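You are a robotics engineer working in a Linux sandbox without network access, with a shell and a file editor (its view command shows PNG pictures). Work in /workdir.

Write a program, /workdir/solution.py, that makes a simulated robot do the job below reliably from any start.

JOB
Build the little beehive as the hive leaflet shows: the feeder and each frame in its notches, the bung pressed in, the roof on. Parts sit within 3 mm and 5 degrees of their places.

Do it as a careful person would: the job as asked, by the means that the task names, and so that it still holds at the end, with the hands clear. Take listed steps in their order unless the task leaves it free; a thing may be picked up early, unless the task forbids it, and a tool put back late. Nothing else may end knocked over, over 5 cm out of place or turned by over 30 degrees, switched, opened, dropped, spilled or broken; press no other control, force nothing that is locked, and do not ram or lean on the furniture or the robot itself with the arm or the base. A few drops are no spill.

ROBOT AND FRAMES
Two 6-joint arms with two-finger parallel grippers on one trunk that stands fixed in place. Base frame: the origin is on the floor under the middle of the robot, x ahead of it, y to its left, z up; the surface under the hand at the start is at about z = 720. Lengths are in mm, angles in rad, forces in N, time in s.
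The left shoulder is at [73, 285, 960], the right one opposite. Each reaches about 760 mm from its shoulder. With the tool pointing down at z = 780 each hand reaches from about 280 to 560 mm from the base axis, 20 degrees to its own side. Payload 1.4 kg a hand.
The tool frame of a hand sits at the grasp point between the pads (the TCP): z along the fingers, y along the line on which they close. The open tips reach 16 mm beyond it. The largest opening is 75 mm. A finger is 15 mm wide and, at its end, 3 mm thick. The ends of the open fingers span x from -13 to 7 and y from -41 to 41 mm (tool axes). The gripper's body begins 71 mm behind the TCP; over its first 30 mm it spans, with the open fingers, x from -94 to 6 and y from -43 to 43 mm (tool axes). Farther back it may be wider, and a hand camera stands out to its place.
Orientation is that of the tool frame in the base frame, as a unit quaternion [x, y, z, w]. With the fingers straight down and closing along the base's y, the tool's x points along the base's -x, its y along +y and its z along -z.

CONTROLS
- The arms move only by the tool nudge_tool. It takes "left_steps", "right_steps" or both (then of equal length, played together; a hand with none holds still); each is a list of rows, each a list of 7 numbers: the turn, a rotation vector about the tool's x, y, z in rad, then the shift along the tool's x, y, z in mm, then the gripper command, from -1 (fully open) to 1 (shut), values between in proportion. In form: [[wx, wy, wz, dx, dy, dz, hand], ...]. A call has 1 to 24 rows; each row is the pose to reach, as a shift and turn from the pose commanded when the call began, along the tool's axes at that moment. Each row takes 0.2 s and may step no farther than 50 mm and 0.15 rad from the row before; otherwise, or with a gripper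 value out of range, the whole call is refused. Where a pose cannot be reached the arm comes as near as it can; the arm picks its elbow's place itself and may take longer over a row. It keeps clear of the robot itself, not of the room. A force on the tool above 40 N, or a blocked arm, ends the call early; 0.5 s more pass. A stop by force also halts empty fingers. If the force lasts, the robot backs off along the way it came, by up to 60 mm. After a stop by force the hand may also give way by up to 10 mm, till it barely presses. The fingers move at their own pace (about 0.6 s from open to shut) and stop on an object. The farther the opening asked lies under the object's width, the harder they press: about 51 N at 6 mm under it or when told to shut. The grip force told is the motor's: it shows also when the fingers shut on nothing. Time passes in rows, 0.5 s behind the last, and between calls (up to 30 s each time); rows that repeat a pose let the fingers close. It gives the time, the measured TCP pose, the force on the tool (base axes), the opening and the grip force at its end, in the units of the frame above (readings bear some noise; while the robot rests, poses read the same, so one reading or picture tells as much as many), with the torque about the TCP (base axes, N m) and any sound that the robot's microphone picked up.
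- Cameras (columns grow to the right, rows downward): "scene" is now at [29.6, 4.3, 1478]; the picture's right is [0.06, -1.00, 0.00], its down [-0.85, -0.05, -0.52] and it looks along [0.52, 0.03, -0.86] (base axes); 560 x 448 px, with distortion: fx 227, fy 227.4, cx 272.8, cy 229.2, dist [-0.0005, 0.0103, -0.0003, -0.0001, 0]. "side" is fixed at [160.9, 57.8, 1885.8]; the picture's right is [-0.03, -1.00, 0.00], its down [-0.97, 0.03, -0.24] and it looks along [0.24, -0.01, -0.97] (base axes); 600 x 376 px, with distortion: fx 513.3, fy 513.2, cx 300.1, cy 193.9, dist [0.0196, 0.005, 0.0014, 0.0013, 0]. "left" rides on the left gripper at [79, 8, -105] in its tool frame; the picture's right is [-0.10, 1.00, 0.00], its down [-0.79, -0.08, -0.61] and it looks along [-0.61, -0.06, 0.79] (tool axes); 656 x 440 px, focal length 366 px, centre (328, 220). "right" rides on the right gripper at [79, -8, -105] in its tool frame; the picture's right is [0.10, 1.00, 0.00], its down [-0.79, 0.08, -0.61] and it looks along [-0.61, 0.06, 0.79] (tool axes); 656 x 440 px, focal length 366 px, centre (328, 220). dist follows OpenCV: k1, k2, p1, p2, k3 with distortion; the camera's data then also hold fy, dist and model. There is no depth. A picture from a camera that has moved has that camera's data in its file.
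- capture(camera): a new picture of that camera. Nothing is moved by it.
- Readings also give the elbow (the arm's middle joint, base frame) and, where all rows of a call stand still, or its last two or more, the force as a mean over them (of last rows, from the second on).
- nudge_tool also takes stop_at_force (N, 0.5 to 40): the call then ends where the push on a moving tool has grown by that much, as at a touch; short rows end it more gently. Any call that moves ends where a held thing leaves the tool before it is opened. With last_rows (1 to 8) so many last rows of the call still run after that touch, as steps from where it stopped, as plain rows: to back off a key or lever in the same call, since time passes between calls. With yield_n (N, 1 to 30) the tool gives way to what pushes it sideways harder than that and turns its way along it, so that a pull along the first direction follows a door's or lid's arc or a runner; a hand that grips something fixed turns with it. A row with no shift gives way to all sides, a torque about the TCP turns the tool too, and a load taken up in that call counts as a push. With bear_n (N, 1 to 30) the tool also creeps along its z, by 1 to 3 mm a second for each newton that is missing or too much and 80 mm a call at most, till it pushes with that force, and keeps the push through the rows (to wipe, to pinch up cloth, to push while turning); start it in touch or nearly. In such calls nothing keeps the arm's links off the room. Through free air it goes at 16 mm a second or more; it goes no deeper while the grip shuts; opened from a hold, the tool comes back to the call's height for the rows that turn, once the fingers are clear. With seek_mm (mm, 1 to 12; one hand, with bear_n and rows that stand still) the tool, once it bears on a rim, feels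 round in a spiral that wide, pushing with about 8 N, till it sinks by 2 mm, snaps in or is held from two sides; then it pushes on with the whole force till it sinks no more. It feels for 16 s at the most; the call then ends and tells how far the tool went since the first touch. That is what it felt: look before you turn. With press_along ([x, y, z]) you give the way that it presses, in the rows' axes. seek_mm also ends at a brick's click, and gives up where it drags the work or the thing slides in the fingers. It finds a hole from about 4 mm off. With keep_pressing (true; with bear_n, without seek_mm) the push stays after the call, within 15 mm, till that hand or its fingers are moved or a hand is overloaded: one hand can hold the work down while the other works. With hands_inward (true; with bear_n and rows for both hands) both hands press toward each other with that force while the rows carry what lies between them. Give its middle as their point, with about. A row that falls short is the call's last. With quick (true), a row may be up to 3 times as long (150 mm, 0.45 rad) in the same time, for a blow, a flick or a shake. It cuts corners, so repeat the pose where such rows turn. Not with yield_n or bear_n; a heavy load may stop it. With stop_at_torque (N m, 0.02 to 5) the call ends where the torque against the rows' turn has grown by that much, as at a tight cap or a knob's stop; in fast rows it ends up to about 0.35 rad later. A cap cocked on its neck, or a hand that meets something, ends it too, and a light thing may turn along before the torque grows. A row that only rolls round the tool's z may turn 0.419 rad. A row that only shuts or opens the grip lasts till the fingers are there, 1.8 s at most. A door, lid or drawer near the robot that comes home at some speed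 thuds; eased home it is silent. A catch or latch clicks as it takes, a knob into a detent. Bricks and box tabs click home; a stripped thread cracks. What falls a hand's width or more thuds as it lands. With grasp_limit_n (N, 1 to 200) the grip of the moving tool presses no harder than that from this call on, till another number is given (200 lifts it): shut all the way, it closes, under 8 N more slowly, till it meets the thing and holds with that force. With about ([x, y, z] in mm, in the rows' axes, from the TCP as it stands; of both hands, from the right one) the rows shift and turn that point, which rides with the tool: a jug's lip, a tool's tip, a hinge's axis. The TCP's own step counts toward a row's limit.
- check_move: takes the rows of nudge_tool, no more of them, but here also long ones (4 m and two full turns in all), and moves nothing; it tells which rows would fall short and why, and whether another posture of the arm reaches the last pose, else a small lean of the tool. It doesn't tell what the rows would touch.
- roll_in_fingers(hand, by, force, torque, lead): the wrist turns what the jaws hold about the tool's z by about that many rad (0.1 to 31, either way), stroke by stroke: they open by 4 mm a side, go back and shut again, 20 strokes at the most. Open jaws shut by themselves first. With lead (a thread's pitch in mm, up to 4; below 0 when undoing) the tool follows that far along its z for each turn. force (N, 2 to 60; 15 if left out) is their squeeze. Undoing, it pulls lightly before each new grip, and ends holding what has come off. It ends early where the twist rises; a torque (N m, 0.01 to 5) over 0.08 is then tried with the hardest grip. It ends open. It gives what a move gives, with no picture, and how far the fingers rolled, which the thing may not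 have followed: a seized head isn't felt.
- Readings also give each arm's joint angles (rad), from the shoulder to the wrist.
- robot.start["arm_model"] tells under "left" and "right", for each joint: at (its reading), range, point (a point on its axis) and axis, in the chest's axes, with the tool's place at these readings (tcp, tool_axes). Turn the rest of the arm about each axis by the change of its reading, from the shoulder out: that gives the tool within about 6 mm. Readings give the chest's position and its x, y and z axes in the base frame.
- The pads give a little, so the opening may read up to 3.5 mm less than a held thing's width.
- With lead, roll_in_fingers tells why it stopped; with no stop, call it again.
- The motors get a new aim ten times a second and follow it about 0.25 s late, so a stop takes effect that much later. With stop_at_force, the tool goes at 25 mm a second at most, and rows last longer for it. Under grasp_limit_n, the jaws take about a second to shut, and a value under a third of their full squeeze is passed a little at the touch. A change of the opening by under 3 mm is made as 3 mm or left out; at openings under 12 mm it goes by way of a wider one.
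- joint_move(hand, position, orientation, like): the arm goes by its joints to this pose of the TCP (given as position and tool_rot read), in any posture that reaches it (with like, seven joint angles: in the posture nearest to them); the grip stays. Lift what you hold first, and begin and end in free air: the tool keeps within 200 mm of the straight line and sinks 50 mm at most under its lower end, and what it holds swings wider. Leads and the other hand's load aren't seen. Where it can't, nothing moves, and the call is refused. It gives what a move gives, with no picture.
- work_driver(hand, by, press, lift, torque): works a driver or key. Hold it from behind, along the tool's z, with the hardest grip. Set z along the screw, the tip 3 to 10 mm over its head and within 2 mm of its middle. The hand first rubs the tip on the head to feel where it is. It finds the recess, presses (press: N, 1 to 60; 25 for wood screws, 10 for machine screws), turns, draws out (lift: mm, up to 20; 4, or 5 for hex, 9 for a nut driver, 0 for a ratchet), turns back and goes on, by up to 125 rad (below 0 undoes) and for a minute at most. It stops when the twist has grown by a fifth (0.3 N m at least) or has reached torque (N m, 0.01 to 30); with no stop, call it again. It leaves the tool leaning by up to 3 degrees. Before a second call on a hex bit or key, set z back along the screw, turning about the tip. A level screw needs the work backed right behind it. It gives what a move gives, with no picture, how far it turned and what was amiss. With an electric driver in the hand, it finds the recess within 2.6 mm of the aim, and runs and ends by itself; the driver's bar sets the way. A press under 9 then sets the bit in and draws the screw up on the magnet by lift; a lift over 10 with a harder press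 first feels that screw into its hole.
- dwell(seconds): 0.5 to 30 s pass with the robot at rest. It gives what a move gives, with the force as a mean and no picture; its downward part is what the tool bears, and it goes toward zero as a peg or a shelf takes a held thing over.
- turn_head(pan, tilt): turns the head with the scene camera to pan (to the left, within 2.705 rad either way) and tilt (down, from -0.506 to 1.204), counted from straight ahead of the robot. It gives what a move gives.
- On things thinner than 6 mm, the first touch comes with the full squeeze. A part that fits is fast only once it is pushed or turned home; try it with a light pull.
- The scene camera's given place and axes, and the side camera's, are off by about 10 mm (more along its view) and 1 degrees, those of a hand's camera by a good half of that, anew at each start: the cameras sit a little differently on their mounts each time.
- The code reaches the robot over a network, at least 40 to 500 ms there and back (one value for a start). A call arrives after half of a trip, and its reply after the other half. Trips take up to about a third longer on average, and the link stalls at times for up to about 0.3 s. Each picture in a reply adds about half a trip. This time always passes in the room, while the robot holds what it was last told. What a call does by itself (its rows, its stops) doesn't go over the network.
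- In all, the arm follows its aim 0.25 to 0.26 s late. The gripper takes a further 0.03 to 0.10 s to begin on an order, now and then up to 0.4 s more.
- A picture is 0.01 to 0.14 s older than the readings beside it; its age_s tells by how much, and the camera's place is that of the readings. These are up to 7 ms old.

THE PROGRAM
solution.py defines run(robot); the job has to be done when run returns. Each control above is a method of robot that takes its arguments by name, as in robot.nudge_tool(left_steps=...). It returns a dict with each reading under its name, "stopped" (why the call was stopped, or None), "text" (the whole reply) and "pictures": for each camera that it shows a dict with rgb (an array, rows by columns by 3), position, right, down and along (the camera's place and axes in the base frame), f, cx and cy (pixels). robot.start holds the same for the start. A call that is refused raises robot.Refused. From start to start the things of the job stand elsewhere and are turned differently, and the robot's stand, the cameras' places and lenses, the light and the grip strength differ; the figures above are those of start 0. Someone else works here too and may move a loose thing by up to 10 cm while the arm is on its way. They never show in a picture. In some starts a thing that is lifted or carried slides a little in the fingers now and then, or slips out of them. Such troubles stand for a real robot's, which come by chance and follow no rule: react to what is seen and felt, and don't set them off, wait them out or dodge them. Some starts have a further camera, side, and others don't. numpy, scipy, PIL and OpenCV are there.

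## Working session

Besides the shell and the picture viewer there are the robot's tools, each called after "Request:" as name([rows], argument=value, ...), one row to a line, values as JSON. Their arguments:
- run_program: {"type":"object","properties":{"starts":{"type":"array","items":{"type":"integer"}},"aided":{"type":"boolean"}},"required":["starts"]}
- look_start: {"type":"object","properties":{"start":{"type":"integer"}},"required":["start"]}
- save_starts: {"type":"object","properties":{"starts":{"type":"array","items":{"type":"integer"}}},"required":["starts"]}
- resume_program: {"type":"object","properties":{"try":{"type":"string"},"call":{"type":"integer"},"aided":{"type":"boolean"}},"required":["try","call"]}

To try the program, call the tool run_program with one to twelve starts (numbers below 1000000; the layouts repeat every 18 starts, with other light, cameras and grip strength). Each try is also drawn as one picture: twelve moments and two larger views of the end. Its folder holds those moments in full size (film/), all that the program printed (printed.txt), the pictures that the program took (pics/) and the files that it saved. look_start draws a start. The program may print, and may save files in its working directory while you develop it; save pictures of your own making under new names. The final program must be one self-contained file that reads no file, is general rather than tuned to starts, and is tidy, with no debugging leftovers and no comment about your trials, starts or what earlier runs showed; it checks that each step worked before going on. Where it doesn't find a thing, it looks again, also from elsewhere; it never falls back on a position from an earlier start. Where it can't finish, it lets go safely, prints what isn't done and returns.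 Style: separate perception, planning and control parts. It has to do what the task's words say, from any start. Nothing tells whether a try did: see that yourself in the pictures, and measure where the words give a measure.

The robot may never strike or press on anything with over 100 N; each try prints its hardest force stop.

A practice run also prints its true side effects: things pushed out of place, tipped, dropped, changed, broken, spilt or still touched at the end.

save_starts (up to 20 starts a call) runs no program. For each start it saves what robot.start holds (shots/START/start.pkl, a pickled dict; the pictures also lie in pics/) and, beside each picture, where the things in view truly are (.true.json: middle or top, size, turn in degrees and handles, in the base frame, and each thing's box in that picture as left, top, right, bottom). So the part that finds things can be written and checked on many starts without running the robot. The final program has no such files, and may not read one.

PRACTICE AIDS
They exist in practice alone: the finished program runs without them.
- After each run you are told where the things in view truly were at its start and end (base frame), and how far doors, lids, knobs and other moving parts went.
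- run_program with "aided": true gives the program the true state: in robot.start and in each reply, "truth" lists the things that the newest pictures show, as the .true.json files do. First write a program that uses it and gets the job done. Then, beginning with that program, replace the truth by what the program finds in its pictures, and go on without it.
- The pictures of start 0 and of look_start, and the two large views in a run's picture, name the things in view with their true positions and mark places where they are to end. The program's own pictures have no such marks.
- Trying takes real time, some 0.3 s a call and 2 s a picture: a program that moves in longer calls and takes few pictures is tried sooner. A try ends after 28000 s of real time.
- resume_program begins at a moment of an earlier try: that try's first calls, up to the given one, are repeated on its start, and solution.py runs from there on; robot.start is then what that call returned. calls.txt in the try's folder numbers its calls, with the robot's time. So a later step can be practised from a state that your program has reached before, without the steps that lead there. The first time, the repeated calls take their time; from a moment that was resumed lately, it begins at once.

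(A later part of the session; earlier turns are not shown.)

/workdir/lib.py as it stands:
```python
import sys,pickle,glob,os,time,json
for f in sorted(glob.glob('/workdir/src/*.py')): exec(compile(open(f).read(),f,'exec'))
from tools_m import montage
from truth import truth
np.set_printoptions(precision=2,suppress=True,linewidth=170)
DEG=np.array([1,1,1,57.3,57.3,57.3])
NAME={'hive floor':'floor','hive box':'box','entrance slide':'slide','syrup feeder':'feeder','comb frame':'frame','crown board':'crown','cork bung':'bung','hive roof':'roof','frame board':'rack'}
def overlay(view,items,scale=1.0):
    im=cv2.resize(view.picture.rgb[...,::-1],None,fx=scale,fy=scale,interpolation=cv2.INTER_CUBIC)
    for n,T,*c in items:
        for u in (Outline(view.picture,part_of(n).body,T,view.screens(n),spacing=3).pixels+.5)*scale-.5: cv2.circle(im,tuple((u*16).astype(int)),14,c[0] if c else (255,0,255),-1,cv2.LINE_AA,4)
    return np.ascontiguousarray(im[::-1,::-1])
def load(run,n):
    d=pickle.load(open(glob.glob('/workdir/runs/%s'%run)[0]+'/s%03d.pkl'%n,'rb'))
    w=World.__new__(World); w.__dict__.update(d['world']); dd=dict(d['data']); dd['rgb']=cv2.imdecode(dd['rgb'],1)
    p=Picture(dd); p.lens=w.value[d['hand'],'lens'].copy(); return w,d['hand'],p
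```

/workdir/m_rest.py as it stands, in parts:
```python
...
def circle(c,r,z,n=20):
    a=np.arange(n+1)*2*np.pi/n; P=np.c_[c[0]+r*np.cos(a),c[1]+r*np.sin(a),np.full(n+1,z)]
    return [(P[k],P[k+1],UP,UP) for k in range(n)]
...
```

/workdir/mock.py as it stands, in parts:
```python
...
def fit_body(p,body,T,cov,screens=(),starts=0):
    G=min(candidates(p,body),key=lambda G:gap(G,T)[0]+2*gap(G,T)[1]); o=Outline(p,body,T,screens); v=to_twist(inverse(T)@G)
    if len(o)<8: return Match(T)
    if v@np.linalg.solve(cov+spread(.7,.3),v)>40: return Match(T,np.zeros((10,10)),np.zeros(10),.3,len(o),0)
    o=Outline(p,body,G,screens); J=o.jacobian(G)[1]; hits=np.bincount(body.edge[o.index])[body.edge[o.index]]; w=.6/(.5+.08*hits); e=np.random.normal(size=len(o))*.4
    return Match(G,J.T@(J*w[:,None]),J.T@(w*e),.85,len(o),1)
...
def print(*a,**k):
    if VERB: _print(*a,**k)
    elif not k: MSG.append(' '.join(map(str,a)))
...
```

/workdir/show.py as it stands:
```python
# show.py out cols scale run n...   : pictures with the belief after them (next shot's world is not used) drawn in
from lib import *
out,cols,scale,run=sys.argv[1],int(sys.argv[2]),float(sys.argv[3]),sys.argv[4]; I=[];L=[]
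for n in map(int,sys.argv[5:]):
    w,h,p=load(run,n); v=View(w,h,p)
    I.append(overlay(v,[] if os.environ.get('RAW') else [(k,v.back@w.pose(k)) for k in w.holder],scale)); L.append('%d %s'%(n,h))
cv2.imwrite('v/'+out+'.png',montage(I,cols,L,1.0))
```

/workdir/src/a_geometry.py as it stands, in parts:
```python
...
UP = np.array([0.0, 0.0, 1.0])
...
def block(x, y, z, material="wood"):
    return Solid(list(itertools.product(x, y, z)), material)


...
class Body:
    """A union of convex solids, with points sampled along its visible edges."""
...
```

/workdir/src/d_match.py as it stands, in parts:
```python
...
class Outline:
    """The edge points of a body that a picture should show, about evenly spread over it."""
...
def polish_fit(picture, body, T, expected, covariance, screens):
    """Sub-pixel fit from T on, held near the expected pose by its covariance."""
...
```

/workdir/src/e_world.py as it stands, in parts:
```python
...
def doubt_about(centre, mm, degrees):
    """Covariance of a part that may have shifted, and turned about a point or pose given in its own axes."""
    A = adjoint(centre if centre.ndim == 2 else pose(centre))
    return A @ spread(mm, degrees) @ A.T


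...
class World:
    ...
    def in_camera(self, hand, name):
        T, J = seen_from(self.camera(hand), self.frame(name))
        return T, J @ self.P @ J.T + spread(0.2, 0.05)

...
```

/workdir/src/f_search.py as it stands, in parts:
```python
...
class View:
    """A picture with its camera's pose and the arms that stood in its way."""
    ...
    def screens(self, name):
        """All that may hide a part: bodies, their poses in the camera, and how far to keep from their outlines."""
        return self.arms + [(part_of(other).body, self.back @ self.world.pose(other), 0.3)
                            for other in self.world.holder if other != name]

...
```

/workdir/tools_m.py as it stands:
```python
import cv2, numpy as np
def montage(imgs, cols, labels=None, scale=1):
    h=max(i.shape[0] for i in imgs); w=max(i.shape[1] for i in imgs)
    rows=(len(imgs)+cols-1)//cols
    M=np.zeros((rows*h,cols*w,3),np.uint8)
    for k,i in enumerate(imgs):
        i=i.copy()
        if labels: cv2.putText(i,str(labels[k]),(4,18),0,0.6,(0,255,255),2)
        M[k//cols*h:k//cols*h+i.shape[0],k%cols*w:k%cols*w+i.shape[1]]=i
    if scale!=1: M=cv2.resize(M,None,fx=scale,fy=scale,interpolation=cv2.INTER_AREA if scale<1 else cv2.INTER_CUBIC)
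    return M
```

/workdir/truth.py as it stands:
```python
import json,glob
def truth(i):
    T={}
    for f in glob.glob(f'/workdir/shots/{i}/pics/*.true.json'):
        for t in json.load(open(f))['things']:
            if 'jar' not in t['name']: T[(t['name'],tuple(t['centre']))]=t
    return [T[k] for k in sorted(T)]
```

View /workdir/v/o.png

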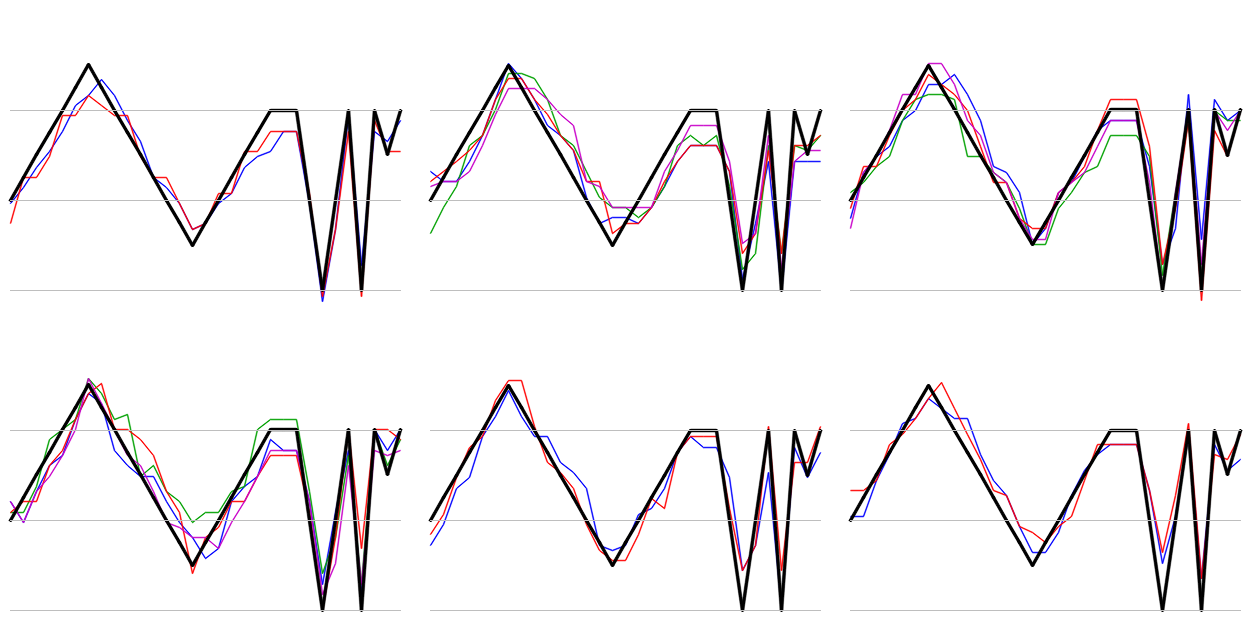

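```bash
cd /workdir && cat > t9.py <<'EOF'
import pickle,numpy as np
np.set_printoptions(precision=2,suppress=True)
E=[];S=[]
for run in ('016_start3','016_start5'):
    D=pickle.load(open('runs/%s/D.pkl'%run,'rb'))
    for h in ('left','right'):
        c=np.array([d[h][0] for d in D]); a=np.array([d[h][1] for d in D]); q=np.c_[-a[:,0],a[:,1],a[:,3],a[:,4],a[:,5]-np.pi/2,a[:,6]]
        if h=='right': q[:,[0,4,5]]*=-1
        E.append(np.degrees(q-c)); S.append(np.degrees(np.diff(c,axis=0)))
E=np.array(E);S=np.array(S); print(E.mean(1))
for k in range(6):
    for sl in (slice(0,20),slice(22,30)):
        e=E[:,1:,k][:,sl].ravel(); p=E[:,:-1,k][:,sl].ravel(); s=np.sign(S[:,sl,k]).ravel()
        A=np.c_[p,s,np.ones(len(s))]; x=np.linalg.lstsq(A,e,rcond=None)[0]; print(k,x,'res %.2f'%(e-A@x).std(),'sd %.2f'%e.std(),'sd diff %.2f'%(e-p).std(),end=' | ')
    print()
EOF
python t9.py; grep "see\|line_up\|misfit" runs/013_start7/log.txt | sed -n 30,62p | cut -c1-120
```

```text
[[-0.07 -0.12  0.07 -0.03 -0.04  0.04]
 [ 0.01 -0.07 -0.06  0.12  0.04 -0.06]
 [-0.1  -0.05  0.03  0.02 -0.01  0.08]
 [ 0.   -0.02  0.03 -0.08 -0.08 -0.08]]
0 [ 0.31 -0.1  -0.01] res 0.11 sd 0.17 sd diff 0.16 | 0 [ 0.13 -0.14 -0.01] res 0.16 sd 0.21 sd diff 0.29 | 
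1 [ 0.47 -0.15  0.01] res 0.11 sd 0.27 sd diff 0.17 | 1 [ 0.14 -0.35 -0.09] res 0.14 sd 0.36 sd diff 0.56 | 
2 [ 0.28 -0.09  0.02] res 0.13 sd 0.17 sd diff 0.17 | 2 [ 0.03 -0.15  0.11] res 0.16 sd 0.22 sd diff 0.34 | 
3 [ 0.38 -0.11  0.01] res 0.15 sd 0.22 sd diff 0.20 | 3 [ 0.21 -0.23  0.05] res 0.15 sd 0.26 sd diff 0.40 | 
4 [ 0.39 -0.08  0.01] res 0.14 sd 0.19 sd diff 0.18 | 4 [ 0.29 -0.24 -0.01] res 0.17 sd 0.28 sd diff 0.40 | 
5 [ 0.28 -0.13  0.02] res 0.10 sd 0.19 sd diff 0.16 | 5 [ 0.53 -0.24  0.01] res 0.16 sd 0.28 sd diff 0.36 | 
   see frame 1 True 0.82 n87 [ 4.3  2.5  1.1  0.2 -0.4 -0.4]
  line_up True [ 1.4 33.7] call 40
  line_up True [ 0.6 -0.6] call 42
   see frame 1 True 0.86 n69 [ 1.2 -0.2  1.1 -0.3  0.   0.3]
   see box True 0.86 n281 [ 0.6  0.2  0.3 -0.2 -0.   0.2]
   see frame 1 True 0.75 n68 [-0.3  0.2  0.3  0.3  0.2 -0. ]
   see box True 0.83 n274 [ 3.   1.9 -0.2  0.2 -0.4  0.3]
   see frame 1 True 0.80 n268 [-1.4 -0.5  0.3 -0.   0.5  0.1]
  line_up True [ 1.2 94. ] call 51
  line_up True [ 0.9 24.9] call 53
   see box True 0.79 n316 [ 0.8  0.8  1.   0.2 -0.2  0.1]
   see frame 1 True 0.79 n54 [-0.2  0.1  0.2  0.2 -0.1 -0.1]
   see box True 0.81 n234 [ 0.  -0.1  0.1 -0.   0.   0. ]
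   see frame 1 True 0.74 n115 [ 0.7 -0.3 -0.1 -0.1 -0.   0. ]
  line_up True [ 0.8 21.1] call 57
   see box True 0.79 n265 [-0.5 -0.5 -0.6 -0.   0.2  0. ]
   see frame 1 True 0.91 n27 [ 0.1  0.2 -0.3 -0.  -0.5 -0.1]
   see box True 0.85 n166 [-0.1 -0.1 -0.  -0.   0.  -0. ]
   see frame 1 True 0.82 n58 [-0.3 -0.2  0.2 -0.   0.1  0.2]
  misfit frame 1 [1.2 3.2] sd [0.3 0.2 0.2 0.3 0.2 0.2] [ 0.7 85.4 94.4]
   see box True 0.78 n266 [ 0.3 -1.3 -0.9  0.   0.3 -0.1]
   see frame 1 True 0.92 n23 [ 0.   0.1  0.1 -0.   0.2 -0.1]
   see box True 0.85 n161 [-0.1  0.   0.  -0.   0.  -0. ]
   see frame 1 True 0.82 n46 [-0.4 -0.2  0.2 -0.   0.1  0.2]
  misfit frame 1 [1.3 1.3] sd [0.5 0.2 0.2 0.3 0.2 0.2] [ 0.5 85.9 92.6]
   see box True 0.77 n265 [ 0.7 -1.5 -0.6  0.   0.2 -0.2]
   see frame 1 True 0.91 n23 [ 0.1  0.1 -0.1 -0.  -0.1 -0.1]
   see box True 0.83 n191 [-0.2 -0.1  0.   0.   0.  -0. ]
   see frame 1 True 0.82 n54 [-0.3 -0.4  0.3 -0.   0.1  0.2]
  misfit frame 1 [0.9 1.1] sd [0.3 0.2 0.2 0.4 0.2 0.2] [ 0.4 85.6 92.6]
   see box True 0.81 n383 [-0.4 -1.1  0.2 -0.1  0.1 -0.1]
   see frame 1 True 0.96 n55 [ 0.1 -0.1  0.4  0.1  0.4  0.1]
   see box True 0.87 n203 [ 0.   0.1  0.1 -0.  -0.  -0. ]
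```

```bash
cd /workdir && cat src/d_match.py src/f_search.py
```

```text
# ======================================================================================
# Perception I: fitting a body's edges to one picture
# ======================================================================================

BINS = 12


class Picture:
    """A camera picture, its lens, and maps of the nearest edge of each direction."""

    def __init__(self, data):
        self.rgb = data["rgb"]
        self.size = np.array(self.rgb.shape[1::-1])
        self.f = float(data["f"])
        self.centre = np.array([data["cx"], data["cy"]]) - 0.5
        self.lens = np.zeros(4)
        axes = np.array([data["right"], data["down"], data["along"]]).T
        self.told_pose = pose(data["position"], Rotation.from_matrix(axes).as_matrix())
        self.log = cv2.GaussianBlur(np.log(self.rgb.astype(np.float32) + 25), (0, 0), 0.6)
        self._maps = None

    def project(self, points):
        """Pixels of points; the lens's errors are its scale, its centre and its radial bend."""
        ray = points[..., :2] / np.maximum(points[..., 2:], 1.0)
        spread = np.minimum(ray[..., :1] ** 2 + ray[..., 1:] ** 2, 2.0)
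        return ray * (self.f * (1 + self.lens[0] + self.lens[3] * spread)) + (self.centre + self.lens[1:3])

    def inside(self, pixels, border=3):
        return ((pixels > border) & (pixels < self.size - 1 - border)).all(-1)

    def index(self, pixels):
        column = np.clip(pixels[..., 0] + 0.5, 0, self.size[0] - 1).astype(np.int32)
        return np.clip(pixels[..., 1] + 0.5, 0, self.size[1] - 1).astype(np.int32), column

    @property
    def maps(self):
        """Per direction and pixel: the way (x, y) to the nearest edge, and its strength."""
        if self._maps is None:
            y, x = np.mgrid[-5:6, -5:6]
            normals = [(np.cos(a), np.sin(a)) for a in np.arange(BINS) * np.pi / BINS]
            slopes = []
            for nx, ny in normals:
                across, along = x * nx + y * ny, y * nx - x * ny
                kernel = across * np.exp(-across ** 2 / 1.1 - along ** 2 / 9.0)
                slope = cv2.filter2D(self.log, -1, (kernel / (kernel * across).sum()).astype(np.float32))
                slopes.append(np.sqrt(np.einsum("ijk,ijk->ij", slope, slope)))
            strongest = np.max(slopes, axis=0)
            self.faint = float(np.clip(2.0 * np.percentile(strongest[::4, ::4], 25), 0.02, 0.06))
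            grid = np.dstack(np.meshgrid(*map(np.arange, self.size))).astype(np.float32)
            self._maps = np.zeros((BINS, *strongest.shape, 3), np.float16)
            for out, slope, (nx, ny) in zip(self._maps, slopes, normals):
                before, after = (cv2.warpAffine(slope, np.float32([[1, 0, s * nx], [0, 1, s * ny]]), tuple(self.size),
                                                borderMode=cv2.BORDER_REPLICATE) for s in (1, -1))
                edge = (slope > before) & (slope >= after) & (slope > 0.88 * strongest) & (slope > 0.8 * self.faint)
                edge[0, 0] = True
                _, label = cv2.distanceTransformWithLabels((~edge).astype(np.uint8), cv2.DIST_L2, 5,
                                                           labelType=cv2.DIST_LABEL_PIXEL)
                a, b, c = before[edge], slope[edge], after[edge]
                offset = np.clip(0.5 * (a - c) / np.minimum(a - 2 * b + c, -1e-9), -0.5, 0.5)
                table = np.c_[grid[edge] + offset[:, None] * [nx, ny], b * b / (b * b + self.faint ** 2)]
                nearest = table.astype(np.float32)[label - 1]
                nearest[..., :2] -= grid
                out[:] = nearest
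        return self._maps

    def nearest_edge(self, pixels, bins):
        rows, columns = self.index(pixels)
        found = self.maps[bins, rows, columns].astype(float)
        return found[..., :2] + np.stack([columns, rows], -1) - pixels, found[..., 2]

    def edge_offsets(self, pixels, normals, sigma):
        """Sub-pixel way along each normal to the edges near by, with a weight and a match score."""
        reach = np.ceil(3 * sigma + 1)
        steps = np.arange(-reach - 0.5, reach + 0.51, 0.5)
        line = pixels[:, None] + steps[:, None] * normals[:, None]
        tangents = normals[:, None, ::-1] * [-1, 1]
        profile = sum(cv2.remap(self.log, (line + k * tangents).astype(np.float32), None, cv2.INTER_LINEAR,
                                borderMode=cv2.BORDER_REPLICATE) for k in range(-2, 3)) / 5
        slope = np.linalg.norm(profile[:, 2:] - profile[:, :-2], axis=2)
        a, b, c = slope[:, :-2], slope[:, 1:-1], slope[:, 2:]
        way = steps[2:-2] + np.clip(0.25 * (a - c) / np.minimum(a - 2 * b + c, -1e-9), -0.5, 0.5)
        weight = ((b > a) & (b >= c)) * b * b / (b * b + self.faint ** 2) * np.exp(-way ** 2 / (2 * sigma ** 2))
        total = weight.sum(1)
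        return (weight * way).sum(1) / (total + 1e-9), total / (total + 0.25), weight.max(1)


def direction_bins(normals):
    return np.round(np.arctan2(normals[..., 1], normals[..., 0]) * BINS / np.pi).astype(int) % BINS


def unscreened(points, keep, screens):
    """Strikes from `keep` those points (given in the camera) that the screens hide."""
    for screen, S, grow in screens:
        back = inverse(S)
        if keep.any():
            keep[keep] = ~screen.hides(apply(back, points[keep]), back[:3, 3], grow, start=2.5)
    return keep


class Outline:
    """The edge points of a body that a picture should show, about evenly spread over it."""

    def __init__(self, picture, body, T, screens=(), spacing=4.0):
        index = body.visible(inverse(T)[:3, 3])
        points = apply(T, body.points[index])
        pixels = picture.project(points)
        step = picture.project(points + body.along[index] @ T[:3, :3].T) - pixels
        length = np.linalg.norm(step, axis=1)
        keep = (points[:, 2] > 20) & picture.inside(pixels)
        keep &= (index * 0.618034) % 1 < length * body.spacing / spacing
        keep = unscreened(points, keep, screens)
        self.index = index[keep]
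        self.points = body.points[self.index]
        self.pixels, self.lengths = pixels[keep], length[keep] * body.spacing
        self.normals = unit(step[keep])[:, ::-1] * [-1, 1]
        self.picture = picture

    def __len__(self):
        return len(self.index)

    def jacobian(self, T):
        """Pixels, and their motion along the normals per twist of the body and per error of the lens."""
        p, n, f = apply(T, self.points), self.normals, self.picture.f
        ray = p[:, :2] / p[:, 2:]
        outward = (n * ray).sum(1)
        a = np.c_[n, -outward] * (f / p[:, 2:]) @ T[:3, :3]
        return self.picture.project(p), np.c_[a, np.cross(self.points, a),
                                              f * outward, n, f * outward * (ray ** 2).sum(1)]


class Match:
    """A fitted pose in the camera, what the picture alone tells of it, and how well it fits."""

    def __init__(self, T, information=None, pull=None, score=0.0, count=0, merit=-np.inf):
        self.T, self.information, self.pull = T, information, pull
        self.score, self.count, self.merit = score, count, merit


def scatter_fit(picture, outline, T, covariance, starts):
    """Twists of T that fit best, found by running many starts to their nearest edges at once."""
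    J = outline.jacobian(T)[1][:, :6]
    spread = np.sqrt(np.median(np.einsum("ni,ij,nj->n", J, covariance, J)))
    twists = np.random.default_rng(0).normal(size=(starts, 6)) @ np.linalg.cholesky(covariance).T * 1.2
    twists[0] = 0
    prior, bins = np.linalg.inv(covariance), direction_bins(outline.normals)
    pairs = (J[:, :, None] * J[:, None]).reshape(-1, 36)
    widest = np.clip(0.6 * spread, 1.5, 7)
    for step, sigma in enumerate(np.r_[widest, np.geomspace(widest, 1.3, 9), 1.1]):
        poses = np.tile(np.eye(4), (len(twists), 1, 1))
        poses[:, :3, :3], poses[:, :3, 3] = Rotation.from_rotvec(twists[:, 3:]).as_matrix(), twists[:, :3]
        pixels = picture.project(apply(T @ poses, outline.points))
        way, strength = picture.nearest_edge(pixels, bins)
        error = (way * outline.normals).sum(-1)
        weight = strength * np.exp(-(error ** 2 + 0.2 * (way ** 2).sum(-1)) / (2.4 * sigma ** 2))
        weight *= picture.inside(pixels, 0)
        merit = 0.3 * weight.sum(1) - 0.5 * np.einsum("ki,ij,kj->k", twists, prior, twists)
        noise = 8 * sigma
        H = (weight @ pairs).reshape(-1, 6, 6) / noise + prior
        twists = twists + 1.3 * np.linalg.solve(H, ((weight * error) @ J / noise - twists @ prior)[..., None])[..., 0]
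        if step in (4, 7):
            twists = twists[np.argsort(-merit)[:max(8, len(twists) // 2)]]
    best = []
    for twist in twists[np.argsort(-merit)]:
        if len(best) < 3 and all(np.sqrt(np.mean((J @ (twist - other)) ** 2)) > 1.0 for other in best):
            best.append(twist)
    return best


def polish_fit(picture, body, T, expected, covariance, screens):
    """Sub-pixel fit from T on, held near the expected pose by its covariance."""
    prior = np.linalg.inv(covariance)
    for step, sigma in enumerate((2.0, 1.5, 1.2, 1.0, 1.0, 0.8, 0.8)):
        if step in (0, 3):
            outline = Outline(picture, body, T, screens)
            if len(outline) < 8:
                return Match(T)
        pixels, J = outline.jacobian(T)
        error, weight, score = picture.edge_offsets(pixels, outline.normals, sigma)
        hits = np.bincount(body.edge[outline.index], weight)[body.edge[outline.index]]
        weight = weight / (0.5 + 0.12 * hits)
        information, pull = J.T @ (J * weight[:, None]), J.T @ (weight * error)
        off = to_twist(inverse(expected) @ T)
        match = Match(T, information, pull, score.mean(), len(outline),
                      0.3 * (score - 0.3).sum() - 0.5 * off @ prior @ off)
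        T = T @ from_twist(1.2 * np.linalg.solve(information[:6, :6] + prior, pull[:6] - prior @ off))
    return match


def fit_body(picture, body, T, covariance, screens=(), starts=120):
    """Best fit of the body near the pose T (in the camera), whose twist has this covariance."""
    outline = Outline(picture, body, T, screens)
    if len(outline) > 350:
        outline = Outline(picture, body, T, screens, spacing=4.0 * len(outline) / 300)
    if len(outline) < 8:
        return Match(T)
    fits = [polish_fit(picture, body, T @ from_twist(twist), T, covariance, screens)
            for twist in scatter_fit(picture, outline, T, covariance, starts)]
    return max(fits, key=lambda match: match.merit)
# ======================================================================================
# Perception III: searching pictures for a part that may lie anywhere
# ======================================================================================

CELL = 3.0


def colour_map(picture, material):
    """How well each pixel's hue suits a material, judged against the wood that fills most of the picture."""
    log = cv2.GaussianBlur(np.log(picture.rgb.astype(np.float32) + 6), (0, 0), 1.2)
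    red, yellow = log[..., 0] - log[..., 1], log[..., 1] - log[..., 2]
    wooden = (red > 0.15) & (yellow > 0.25) & (picture.rgb[..., 0] > 70)
    if wooden.sum() > 500:
        red, yellow = red - np.median(red[wooden]), yellow - np.median(yellow[wooden])
    else:
        red, yellow = red - 0.35, yellow - 0.5
    lead = {"paint": -red - 0.25, "metal": np.minimum(-yellow - 0.08, red + 0.45), "comb": yellow - 0.25}[material]
    return (0.5 + 0.5 * np.tanh(lead / 0.1)) * (picture.rgb.max(2) > 25)


class View:
    """A picture with its camera's pose and the arms that stood in its way."""

    def __init__(self, world, hand, picture):
        self.world, self.hand, self.picture = world, hand, picture
        self.camera, J = world.camera(hand)
        if "floor" in world.holder:
            J = seen_from(world.frame("floor"), (self.camera, J))[1]
        self.back, self.doubt = inverse(self.camera), J @ world.P @ J.T + spread(1.0, 0.15)
        self.arms = [(body, self.back @ T, 2.0) for body, T in arm_bodies(world, hand)[:1]]
        self.arms += [(body, self.back @ T, 6.0) for body, T in arm_bodies(world, OTHER[hand])]
        self.eye = self.camera[:3, 3]
        self.colour = functools.lru_cache(maxsize=None)(functools.partial(colour_map, picture))

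    def screens(self, name):
        """All that may hide a part: bodies, their poses in the camera, and how far to keep from their outlines."""
        return self.arms + [(part_of(other).body, self.back @ self.world.pose(other), 0.3)
                            for other in self.world.holder if other != name]

    def shows(self, points, name=None):
        """Which points in the room are in the picture and not hidden."""
        seen = apply(self.back, points)
        return unscreened(seen, (seen[:, 2] > 20) & self.picture.inside(self.picture.project(seen), 15), self.screens(name))

    def colours(self, name, T):
        """How well each of a part's coloured faces that are in sight shows its colour."""
        part = part_of(name)
        points = np.reshape([point for point, _ in part.patches], (-1, 3))
        seen = apply(T, points)
        pixels = self.picture.project(seen)
        shown = unscreened(seen, (seen[:, 2] > 20) & self.picture.inside(pixels), self.screens(name))
        shown &= ~part.body.hides(points, inverse(T)[:3, 3])
        rows, columns = self.picture.index(pixels)
        return [self.colour(part.patches[k][1])[rows[k], columns[k]] for k in np.flatnonzero(shown)]

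    def evidence(self, name):
        """Per direction and pixel, how much nearer an edge of no other known thing is than usual; and where arms are."""
        near = (m[..., 2] * np.exp(-(m[..., 0] ** 2 + m[..., 1] ** 2) / 12.0) for m in map(np.float32, self.picture.maps))
        evidence = np.array([n - 0.6 * cv2.blur(n, (25, 25)) for n in near])
        covered = np.zeros(evidence.shape[1:], np.uint8)
        for body, S, _ in self.screens(name):
            if body.spacing:
                outline = Outline(self.picture, body, S, spacing=0.1)
                for (u, v), (a, b), number in zip(outline.pixels, outline.normals, direction_bins(outline.normals)):
                    cv2.line(evidence[number], (int(u + 3 * b), int(v - 3 * a)), (int(u - 3 * b), int(v + 3 * a)), 0, 5)
            else:
                for corners in (apply(S, solid.corners) for solid in body.solids):
                    if (corners[:, 2] > 5).any():
                        hull = cv2.convexHull(np.clip(self.picture.project(corners), -3000, 3000).astype(np.int32))
                        cv2.fillConvexPoly(covered, hull, 1)
        return evidence, cv2.dilate(covered, np.ones((7, 7), np.uint8)) > 0


def top_features(part, rest):
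    """Edge points (with their directions) and colour patches that show from above when the part lies so."""
    body = part.body
    eyes = [apply(inverse(rest), np.array([400.0 * a, 400.0 * b, 1000])) for a in BOTH for b in BOTH]
    votes = sum(np.bincount(body.visible(eye), minlength=len(body.points)) for eye in eyes)
    index = np.flatnonzero(votes >= 3)
    index = index[np.argsort((index * 0.618034) % 1)[:110]]
    patches = [(apply(rest, point), material) for point, material in part.patches
               if not any(body.hides(point[None], eye)[0] for eye in eyes)]
    return apply(rest, body.points[index]), body.along[index] @ rest[:3, :3].T, patches


def kept(method):
    """Keeps a method's results in its object."""
    def wrapper(self, *arguments):
        if (method, arguments) not in self.kept:
            self.kept[method, arguments] = method(self, *arguments)
        return self.kept[method, arguments]

    return wrapper


class Sweep:
    """Tries a part at every turn and every place between two corners, in several views at once."""

    def __init__(self, views, name, low, high):
        self.views, self.part = views, part_of(name)
        self.evidence = [view.evidence(name) for view in views]
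        self.border = int(self.part.body.radius / CELL) + 2
        self.xs, self.ys = (np.arange(low[k] - self.border * CELL, high[k] + self.border * CELL, CELL) for k in (0, 1))
        self.ground = np.dstack([*np.meshgrid(self.xs, self.ys, indexing="ij"), np.zeros((len(self.xs), len(self.ys)))])
        self.kept = {}

    @kept
    def level(self, z):
        """For each view: rays to the places at a height, their pixels, and which of them show."""
        out = []
        for view, (_, covered) in zip(self.views, self.evidence):
            seen = apply(view.back, self.ground + z * UP).astype(np.float32)
            pixels = view.picture.project(seen)
            index = tuple(map(np.int16, view.picture.index(pixels)))
            shown = (seen[..., 2] > 20) & view.picture.inside(pixels) & ~covered[index]
            out.append((seen[..., :2] / np.maximum(seen[..., 2:], 1), index, shown))
        return out

    def pooled(self, z, values):
        shown = [shown for _, _, shown in self.level(z)]
        return ((sum(v * s for v, s in zip(values, shown)) + 0.05) / (sum(shown) + 0.5)).astype(np.float32)

    @kept
    def edges(self, z, heading, slope):
        values = []
        for view, (evidence, _), (ray, index, _) in zip(self.views, self.evidence, self.level(z)):
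            way = view.back[:3, :3] @ (turn("z", heading) @ turn("y", -slope))[:3, 0]
            values.append(evidence[(direction_bins((way[:2] - ray * way[2])[..., ::-1] * [-1, 1]), *index)])
        return self.pooled(z, values)

    @kept
    def colours(self, z, material):
        return self.pooled(z, [view.colour(material)[index] for view, (_, index, _) in zip(self.views, self.level(z))])

    def window(self, layer, point):
        i, j = (self.border + np.round(point[:2] / CELL)).astype(int)
        return layer[i:i + len(self.xs) - 2 * self.border, j:j + len(self.ys) - 2 * self.border]

    def best(self, rest, count):
        """The best poses of the part, lying so, each with its score."""
        rest = pose(-apply(rest, self.part.body.middle) * [1, 1, 0]) @ rest
        points, along, patches = top_features(self.part, rest)
        turns = len(self.part.alike) if rest[2, 2] ** 2 > 0.99 else 1
        yaws = np.arange(0, 360 / turns, min(15, 1.3 * np.degrees(1 / self.border)))
        scores = []
        for R in (turn("z", yaw)[:3, :3] for yaw in yaws):
            score = 0
            for point, way in zip(points @ R.T, along @ R.T):
                heading, slope = np.round(np.degrees([np.arctan2(way[1], way[0]), np.arcsin(np.clip(way[2], -1, 1))]) / 15)
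                slope *= -1 if heading % 24 >= 12 else 1
                score += self.window(self.edges(5 * round(point[2] / 5), 15 * (heading % 12), 15 * slope), point)
            score /= len(points)
            for point, material in patches:
                score += 0.3 / len(patches) * self.window(self.colours(10 * round(point[2] / 10), material), R @ point)
            scores.append(score)
        best, which = np.max(scores, 0), np.argmax(scores, 0)
        peaks = np.argwhere(best >= cv2.dilate(best, np.ones((7, 7), np.uint8)))
        return [(best[i, j], shift(self.xs[self.border + i], self.ys[self.border + j]) @ turn("z", yaws[which[i, j]]) @ rest)
                for i, j in peaks[np.argsort(-best[tuple(peaks.T)])[:count]]]


def lying_doubt(part, T, mm=3.0, degrees=2.5):
    """Covariance of a part that was found lying at about T: it may stand on a board or lean on its edge."""
    level = inverse(T) @ pose(apply(T, part.body.middle))
    return doubt_about(level, (mm, mm, min(5.0, 2.5 * part.wobble)), (part.wobble, part.wobble, degrees))


class Sighting:
    """A guess of a part's pose, fitted to one view after the other and rated by them all."""

    def __init__(self, name, T, covariance):
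        self.name, self.T, self.covariance = name, T, covariance
        self.hits, self.count, self.colours, self.match = 0.0, 0, [], None

    def add(self, view):
        A = adjoint(inverse(self.T) @ view.camera)
        slip = A @ view.doubt @ A.T
        T = view.back @ self.T
        if not self.count:
            slip = self._less_lateral(slip, T)
        self.match = match = fit_body(view.picture, part_of(self.name).body, T, self.covariance + slip,
                                      view.screens(self.name), starts=250 if np.trace(slip[3:, 3:]) > 1e-3 else 80)
        if match.count:
            told = match.information[:6, :6]
            gain = self.covariance @ np.linalg.inv(np.eye(6) + told @ (self.covariance + slip))
            if match.score > 0.45:
                self.T = self.T @ from_twist(gain @ (match.pull[:6] + told @ to_twist(inverse(T) @ match.T)))
                self.covariance = self.covariance - 0.85 * gain @ told @ self.covariance
            outline = Outline(view.picture, part_of(self.name).body, match.T, view.screens(self.name), spacing=0.1)
            share = np.minimum(outline.lengths / 4, 1)
            self.hits += share @ view.picture.edge_offsets(outline.pixels, outline.normals, 0.9)[2]
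            self.count += share.sum()
            self.colours += view.colours(self.name, match.T)
        return self

    def _less_lateral(self, slip, T):
        """A guess made from a picture lies about right across that picture, wherever its camera truly was."""
        middle = part_of(self.name).body.middle
        ray = unit(middle - inverse(T)[:3, 3])
        H = np.vstack([skew(ray) @ np.c_[np.eye(3), -skew(middle)] / 3.0, np.r_[0, 0, 0, self.T[2, :3]] / 0.03])
        return slip - slip @ H.T @ np.linalg.solve(H @ slip @ H.T + np.eye(4), H @ slip)

    @property
    def rating(self):
        """How well the part fits, from 0 to about 1."""
        return (self.hits + 0.3 * 25) / (self.count + 25) + 0.25 * (sum(self.colours) + 1.2) / (len(self.colours) + 2) - 0.15

    @property
    def weight(self):
        """How much speaks for the guess, all told."""
        return (self.rating - 0.45) * (self.count + 25)

    def differs(self, other):
        part = part_of(self.name)
        apart = np.linalg.norm(apply(self.T, part.body.middle) - apply(other.T, part.body.middle))
        return apart > 20 or min(gap(self.T, other.T @ T)[1] for T in part.alike) > 30


def is_taken(world, name, T):
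    """Whether another known thing fills the room that this one would take at T."""
    body = part_of(name).body
    return (distances(apply(T, body.box_middles), scenery(world, [name]), 1.0) < -2).mean() > 0.4


def search(views, name, rests, low, high, guesses=(), fits=6):
    """Sightings of a part that suit the views, the best first."""
    part, sweep = part_of(name), Sweep(views, name, low, high)
    found = sorted((entry for rest in rests for entry in sweep.best(rest, fits)), key=lambda entry: -entry[0])
    guesses = [*guesses, *[T for _, T in found if not is_taken(views[0].world, name, T)][:fits]]

    def sight(T):
        sighting = Sighting(name, T, lying_doubt(part, T))
        for view in sorted(views, key=lambda v: -len(Outline(v.picture, part.body, v.back @ T, v.arms))):
            sighting.add(view)
        return sighting

    sightings = sorted(map(sight, guesses), key=lambda sighting: -sighting.weight)
    sightings += [sight(best.T @ T) for best in sightings[:1] for T in part.lookalikes]
    sightings = [s for s in sightings if apply(s.T, part.body.corners)[:, 2].min() > TABLE - 9]
    return sorted(sightings, key=lambda sighting: -sighting.weight)
```

```bash
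cd /workdir && export OMP_NUM_THREADS=1 OPENBLAS_NUM_THREADS=1 && grep -A3 "^shot" runs/013_start3/log.txt | grep "shot\|crown" | sed -n 22,70p | cut -c1-90 | tr '\n' ';' | sed 's/call[^;]*;/:/g'; python show.py o 2 1.0 013_start3 29 32 34 36
```

```text
shot 22 left :shot 23 right :shot 24 left :shot 25 right :   see crown True 0.72 n334 [ 0.6 -3.4 -1.4  0.3 -0.6  0. ];shot 26 right :   see crown True 0.70 n219 [-0.2 -0.3  0.6 -0.2 -0.1  0. ];PLAN crown ['r w13 t19'] 0.7;shot 27 right :   see crown True 0.68 n290 [-0.3 -0.1  1.1 -0.3  0.5 -0.3];shot 28 left :   see crown True 0.69 n391 [-0.6 -0.2  0.6 -0.1 -0.3 -0. ];shot 29 right :   see crown True 0.67 n289 [ 0.  -0.1  0.1  0.   0.  -0.1];shot 30 left :   see crown True 0.68 n391 [-0.3  0.1 -0.6 -0.1 -0.1  0. ];shot 31 right :   see crown True 0.72 n290 [-0.1 -0.   0.1  0.   0.1  0.1];shot 32 left :   see crown True 0.63 n394 [-0.6  0.8  0.1 -0.  -0.2  0. ];  misfit crown [1.5 2.1] sd [0.4 0.3 0.3 0.1 0.1 0.1] [ -1.5   0.2 106.9];shot 33 right :   see crown True 0.71 n289 [-0.1 -0.   0.1 -0.   0.1  0. ];shot 34 left :   see crown True 0.68 n388 [-0.6  0.8  0.2 -0.2 -0.3  0. ];  misfit crown [0.7 0.9] sd [0.4 0.3 0.3 0.1 0.2 0.1] [ -0.3   0.6 105.5];shot 35 right :   see crown True 0.72 n354 [ 0.3  0.8 -1.2  0.1 -0.3  0.6];shot 36 left :   see crown True 0.61 n468 [-0.3 -0.3  0.2 -0.2  0.2 -0.2];  misfit crown [1.1 0.1] sd [0.3 0.2 0.3 0.1 0.1 0.1] [ -0.3   1.  104.6];shot 37 right :shot 38 right :shot 39 right :shot 40 right :shot 41 right :shot 42 right :shot 43 right :shot 44 right :shot 45 right :shot 46 right :
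```

View /workdir/v/o.png

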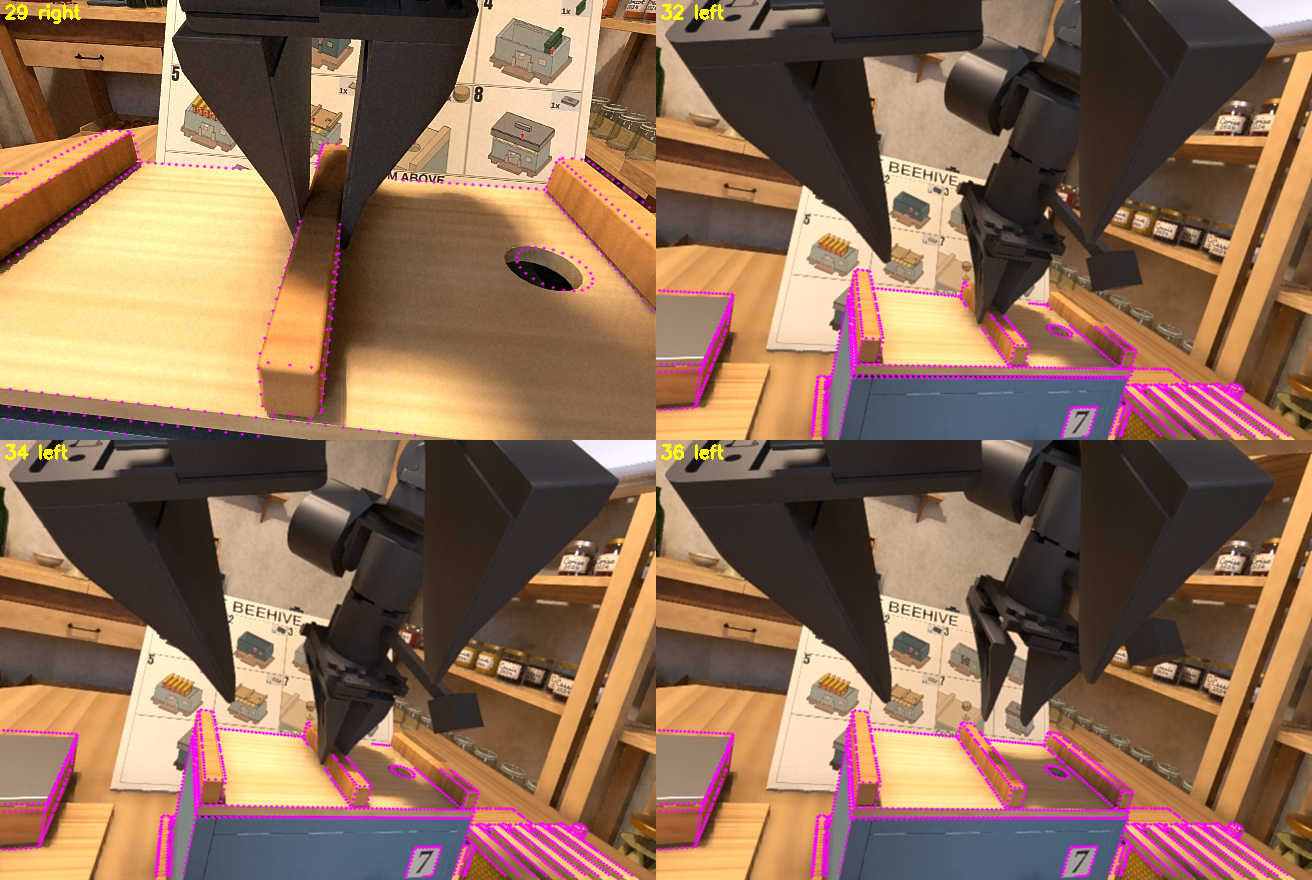

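```bash
cd /workdir && export OMP_NUM_THREADS=1 OPENBLAS_NUM_THREADS=1 && python - <<'EOF'
import json
for t in json.load(open('shots/3/pics/000_scene.true.json')) if False else []: print(t)
import glob
f=glob.glob('shots/3/**/*scene*.true.json',recursive=True)[0]
d=json.load(open(f))
for t in (d if isinstance(d,list) else d['things']):
    if any(k in t['name'] for k in ('crown','bung','roof','slide')): print({k:v for k,v in t.items() if k!='box'})
EOF
grep -B1 "see crown" runs/013_start13/log.txt | grep -v "^--" | cut -c1-60 | tr '\n' ';' | sed 's/call[^;]*;/:/g' | cut -c1-1500
cat > fitdim.py <<'EOF'
from lib import *
def fitdim(make,p0,steps,shots,name,rounds=3):
    S=[]
    for run,n in shots:
        w,h,p=load(run,n); T,C=w.in_camera(h,name); sc=View(w,h,p).screens(name); p.maps
        m=fit_body(p,make(p0),T,C+doubt_about(make(p0).middle,1.5,1),sc); S.append([p,m.T,doubt_about(make(p0).middle,1.5,1),sc])
    def ev(q,upd=False):
        b=make(q); ms=[polish_fit(p,b,T,T,C,sc) for p,T,C,sc in S]
        if upd:
            for s,m in zip(S,ms): s[1]=m.T
            print(np.array([m.score for m in ms]))
        return np.mean([m.score for m in ms])
    q=dict(p0); best=ev(q,True)
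    for r in range(rounds):
        for k,st in steps.items():
            for d in (1,-1):
                moved_=False
                while True:
                    t={**q,k:q[k]+d*st/(1+r)}; e=ev(t)
                    if e>best+2e-4: q,best,moved_=t,e,True
                    else: break
                if moved_: break
        best=ev(q,True); print(round(best,3),{k:round(v,2) for k,v in q.items()},flush=True)
    return q,S
EOF
cat > t9.py <<'EOF'
from fitdim import *
def make(q):
    t=q['t']; solids=[block((-q['w'],q['w']),(-122,122),(0,t),'ply')]
    for y,hw,L,H in ((-q['y'],q['hw'],q['L'],q['H']),(0,q['mw'],q['mL'],q['mH']),(q['y'],q['hw'],q['L'],q['H'])): solids.append(block((-L,L),(y-hw,y+hw),(t,H)))
    a=np.linspace(0,2*np.pi,25); ring=np.c_[q['hx']+q['r']*np.cos(a),q['hy']+q['r']*np.sin(a),np.full(25,t)]
    return Body(solids,4.0,[(a,b,UP,UP) for a,b in zip(ring,ring[1:])])
p0=dict(t=8,w=66.5,y=114.5,hw=6.7,L=65,H=26,mw=6.7,mL=65,mH=26,hx=0,hy=-80,r=12.5)
q,S=fitdim(make,p0,{k:.8 for k in p0},[('013_start3',n) for n in (25,26,27,29,32,35,36)],'crown')
I=[]
for p,T,C,sc in [S[0],S[3],S[5],S[6]]:
    im=p.rgb[...,::-1].copy()
    for u in Outline(p,make(q),T,sc,spacing=3).pixels: cv2.circle(im,tuple((u*16).astype(int)),12,(255,0,255),-1,cv2.LINE_AA,4)
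    I.append(np.ascontiguousarray(im[::-1,::-1]))
cv2.imwrite('v/o.png',montage(I,2,list('abcd'),1.0))
EOF
time python t9.py
```

```text
{'name': 'entrance slide', 'centre': [419.0, -412.0, 728.0], 'size': [66.0, 24.0, 76.0], 'yaw': -3.0, 'tilt': 80, 'foot_top_z': [710.0, 747.0]}
{'name': 'crown board', 'centre': [495.0, -230.0, 743.0], 'size': [244.0, 133.0, 26.0], 'yaw': -91.0, 'tilt': 0, 'foot_top_z': [730.0, 756.0]}
{'name': 'hive roof', 'centre': [555.0, 420.0, 760.0], 'size': [264.0, 153.0, 66.0], 'yaw': 94.0, 'tilt': 4, 'foot_top_z': [720.0, 801.0]}
{'name': 'cork bung', 'centre': [242.0, -464.0, 731.0], 'size': [32.0, 32.0, 23.0], 'yaw': 63.0, 'tilt': 0, 'foot_top_z': [720.0, 743.0]}
   see rack False 0.62 n138 [ 1.9 -4.6  0.5 -0.6 -1.3  0.3];   see crown False 0.48 n452 [ 5.  -8.4  2.6  1.3  0.5  0.4];   see rack False 0.54 n122 [ 3.2  1.7 -2.7  0.7 -0.8 -0.5];   see crown False 0.63 n366 [-4.5  1.3  1.2 -0.4 -0.1  0. ];  sight crown 0.64:75(519,-291,745|-91/1) 0.63:71(520,-290,7;   see crown True 0.62 n364 [-2.1  0.7  0.7  0.1 -0.   0. ];shot 20 right :   see crown False 0.53 n309 [ 3.3 -0.   0.5  0.1  0.8  0.1];   see crown True 0.58 n310 [ 4.1 -0.   0.   0.1  0.4 -0.1];   see box True 0.55 n48 [ 1.5  0.2  0.5 -0.1  0.1  0.1];   see crown False 0.53 n296 [-2.6 -0.2 -4.1  0.1  1.2  0.3];   see crown True 0.65 n301 [-2.3 -0.4 -5.4 -0.3  1.8  0.2];   see box True 0.70 n424 [ 1.6 -1.6  1.3  0.2 -0.1  0. ];   see crown False 0.48 n387 [-0.4  0.5 -2.1 -0.   0.2  0. ];   see box None 0.99 n12 [-0. -0. -0. -0.  0. -0.];   see crown True 0.65 n302 [ 0.  -0.1  0.   0.1 -0.1 -0. ];   see box True 0.76 n386 [-0.1 -0.1 -0.1  0.1  0.1 -0. ];   see crown False 0.51 n405 [-0.7  0.2 -1.7 -0.2  0.2 -0.1];   see box None 0.98 n11 [ 0.2  0.1  0.1  0.  -0.  -0.1];   see crown True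 0.66 n302 [ 0.2 -0.1 -0.  -0.1 -0.3 -0. ];   see box True 0.66 n374 [0.2 0.3 0.3 0.  0.1 0. ];   see crown False 0.53 n419 [-1.4  3.3 -1.2  0.4  0.5  1.1];   see box None 0.98 n11 [-0.   0.2 -0.   0.   0.  -0.1];   see crown True 0.63 n304 [ 1.   0.1 -0.8  0.  -1.1  0.1];   see box True 0.67 n359 [0.5 0.4 0.  0.  0.  0.1];   see crown False 0.51 n428 [ 2.8  2.  -4.   0.3  0.1  0.9];   see box Non
[0.71 0.72 0.69 0.66 0.66 0.68 0.65]
[0.75 0.7  0.71 0.7  0.68 0.71 0.69]
0.706 {'t': 8, 'w': 66.5, 'y': 114.5, 'hw': 6.7, 'L': 65.8, 'H': 26, 'mw': 6.7, 'mL': 65.8, 'mH': 26, 'hx': 0, 'hy': -81.6, 'r': 12.5}
[0.74 0.75 0.7  0.68 0.79 0.74 0.77]
0.739 {'t': 8, 'w': 66.1, 'y': 114.5, 'hw': 6.7, 'L': 65.4, 'H': 25.2, 'mw': 6.7, 'mL': 66.2, 'mH': 25.2, 'hx': 0.4, 'hy': -81.6, 'r': 12.9}
[0.72 0.74 0.76 0.74 0.81 0.73 0.78]
0.756 {'t': 8, 'w': 65.83, 'y': 115.03, 'hw': 6.7, 'L': 65.4, 'H': 24.93, 'mw': 6.7, 'mL': 65.67, 'mH': 25.47, 'hx': 0.4, 'hy': -81.87, 'r': 12.9}
real	0m15.595s
user	0m15.364s
sys	0m0.303s
```

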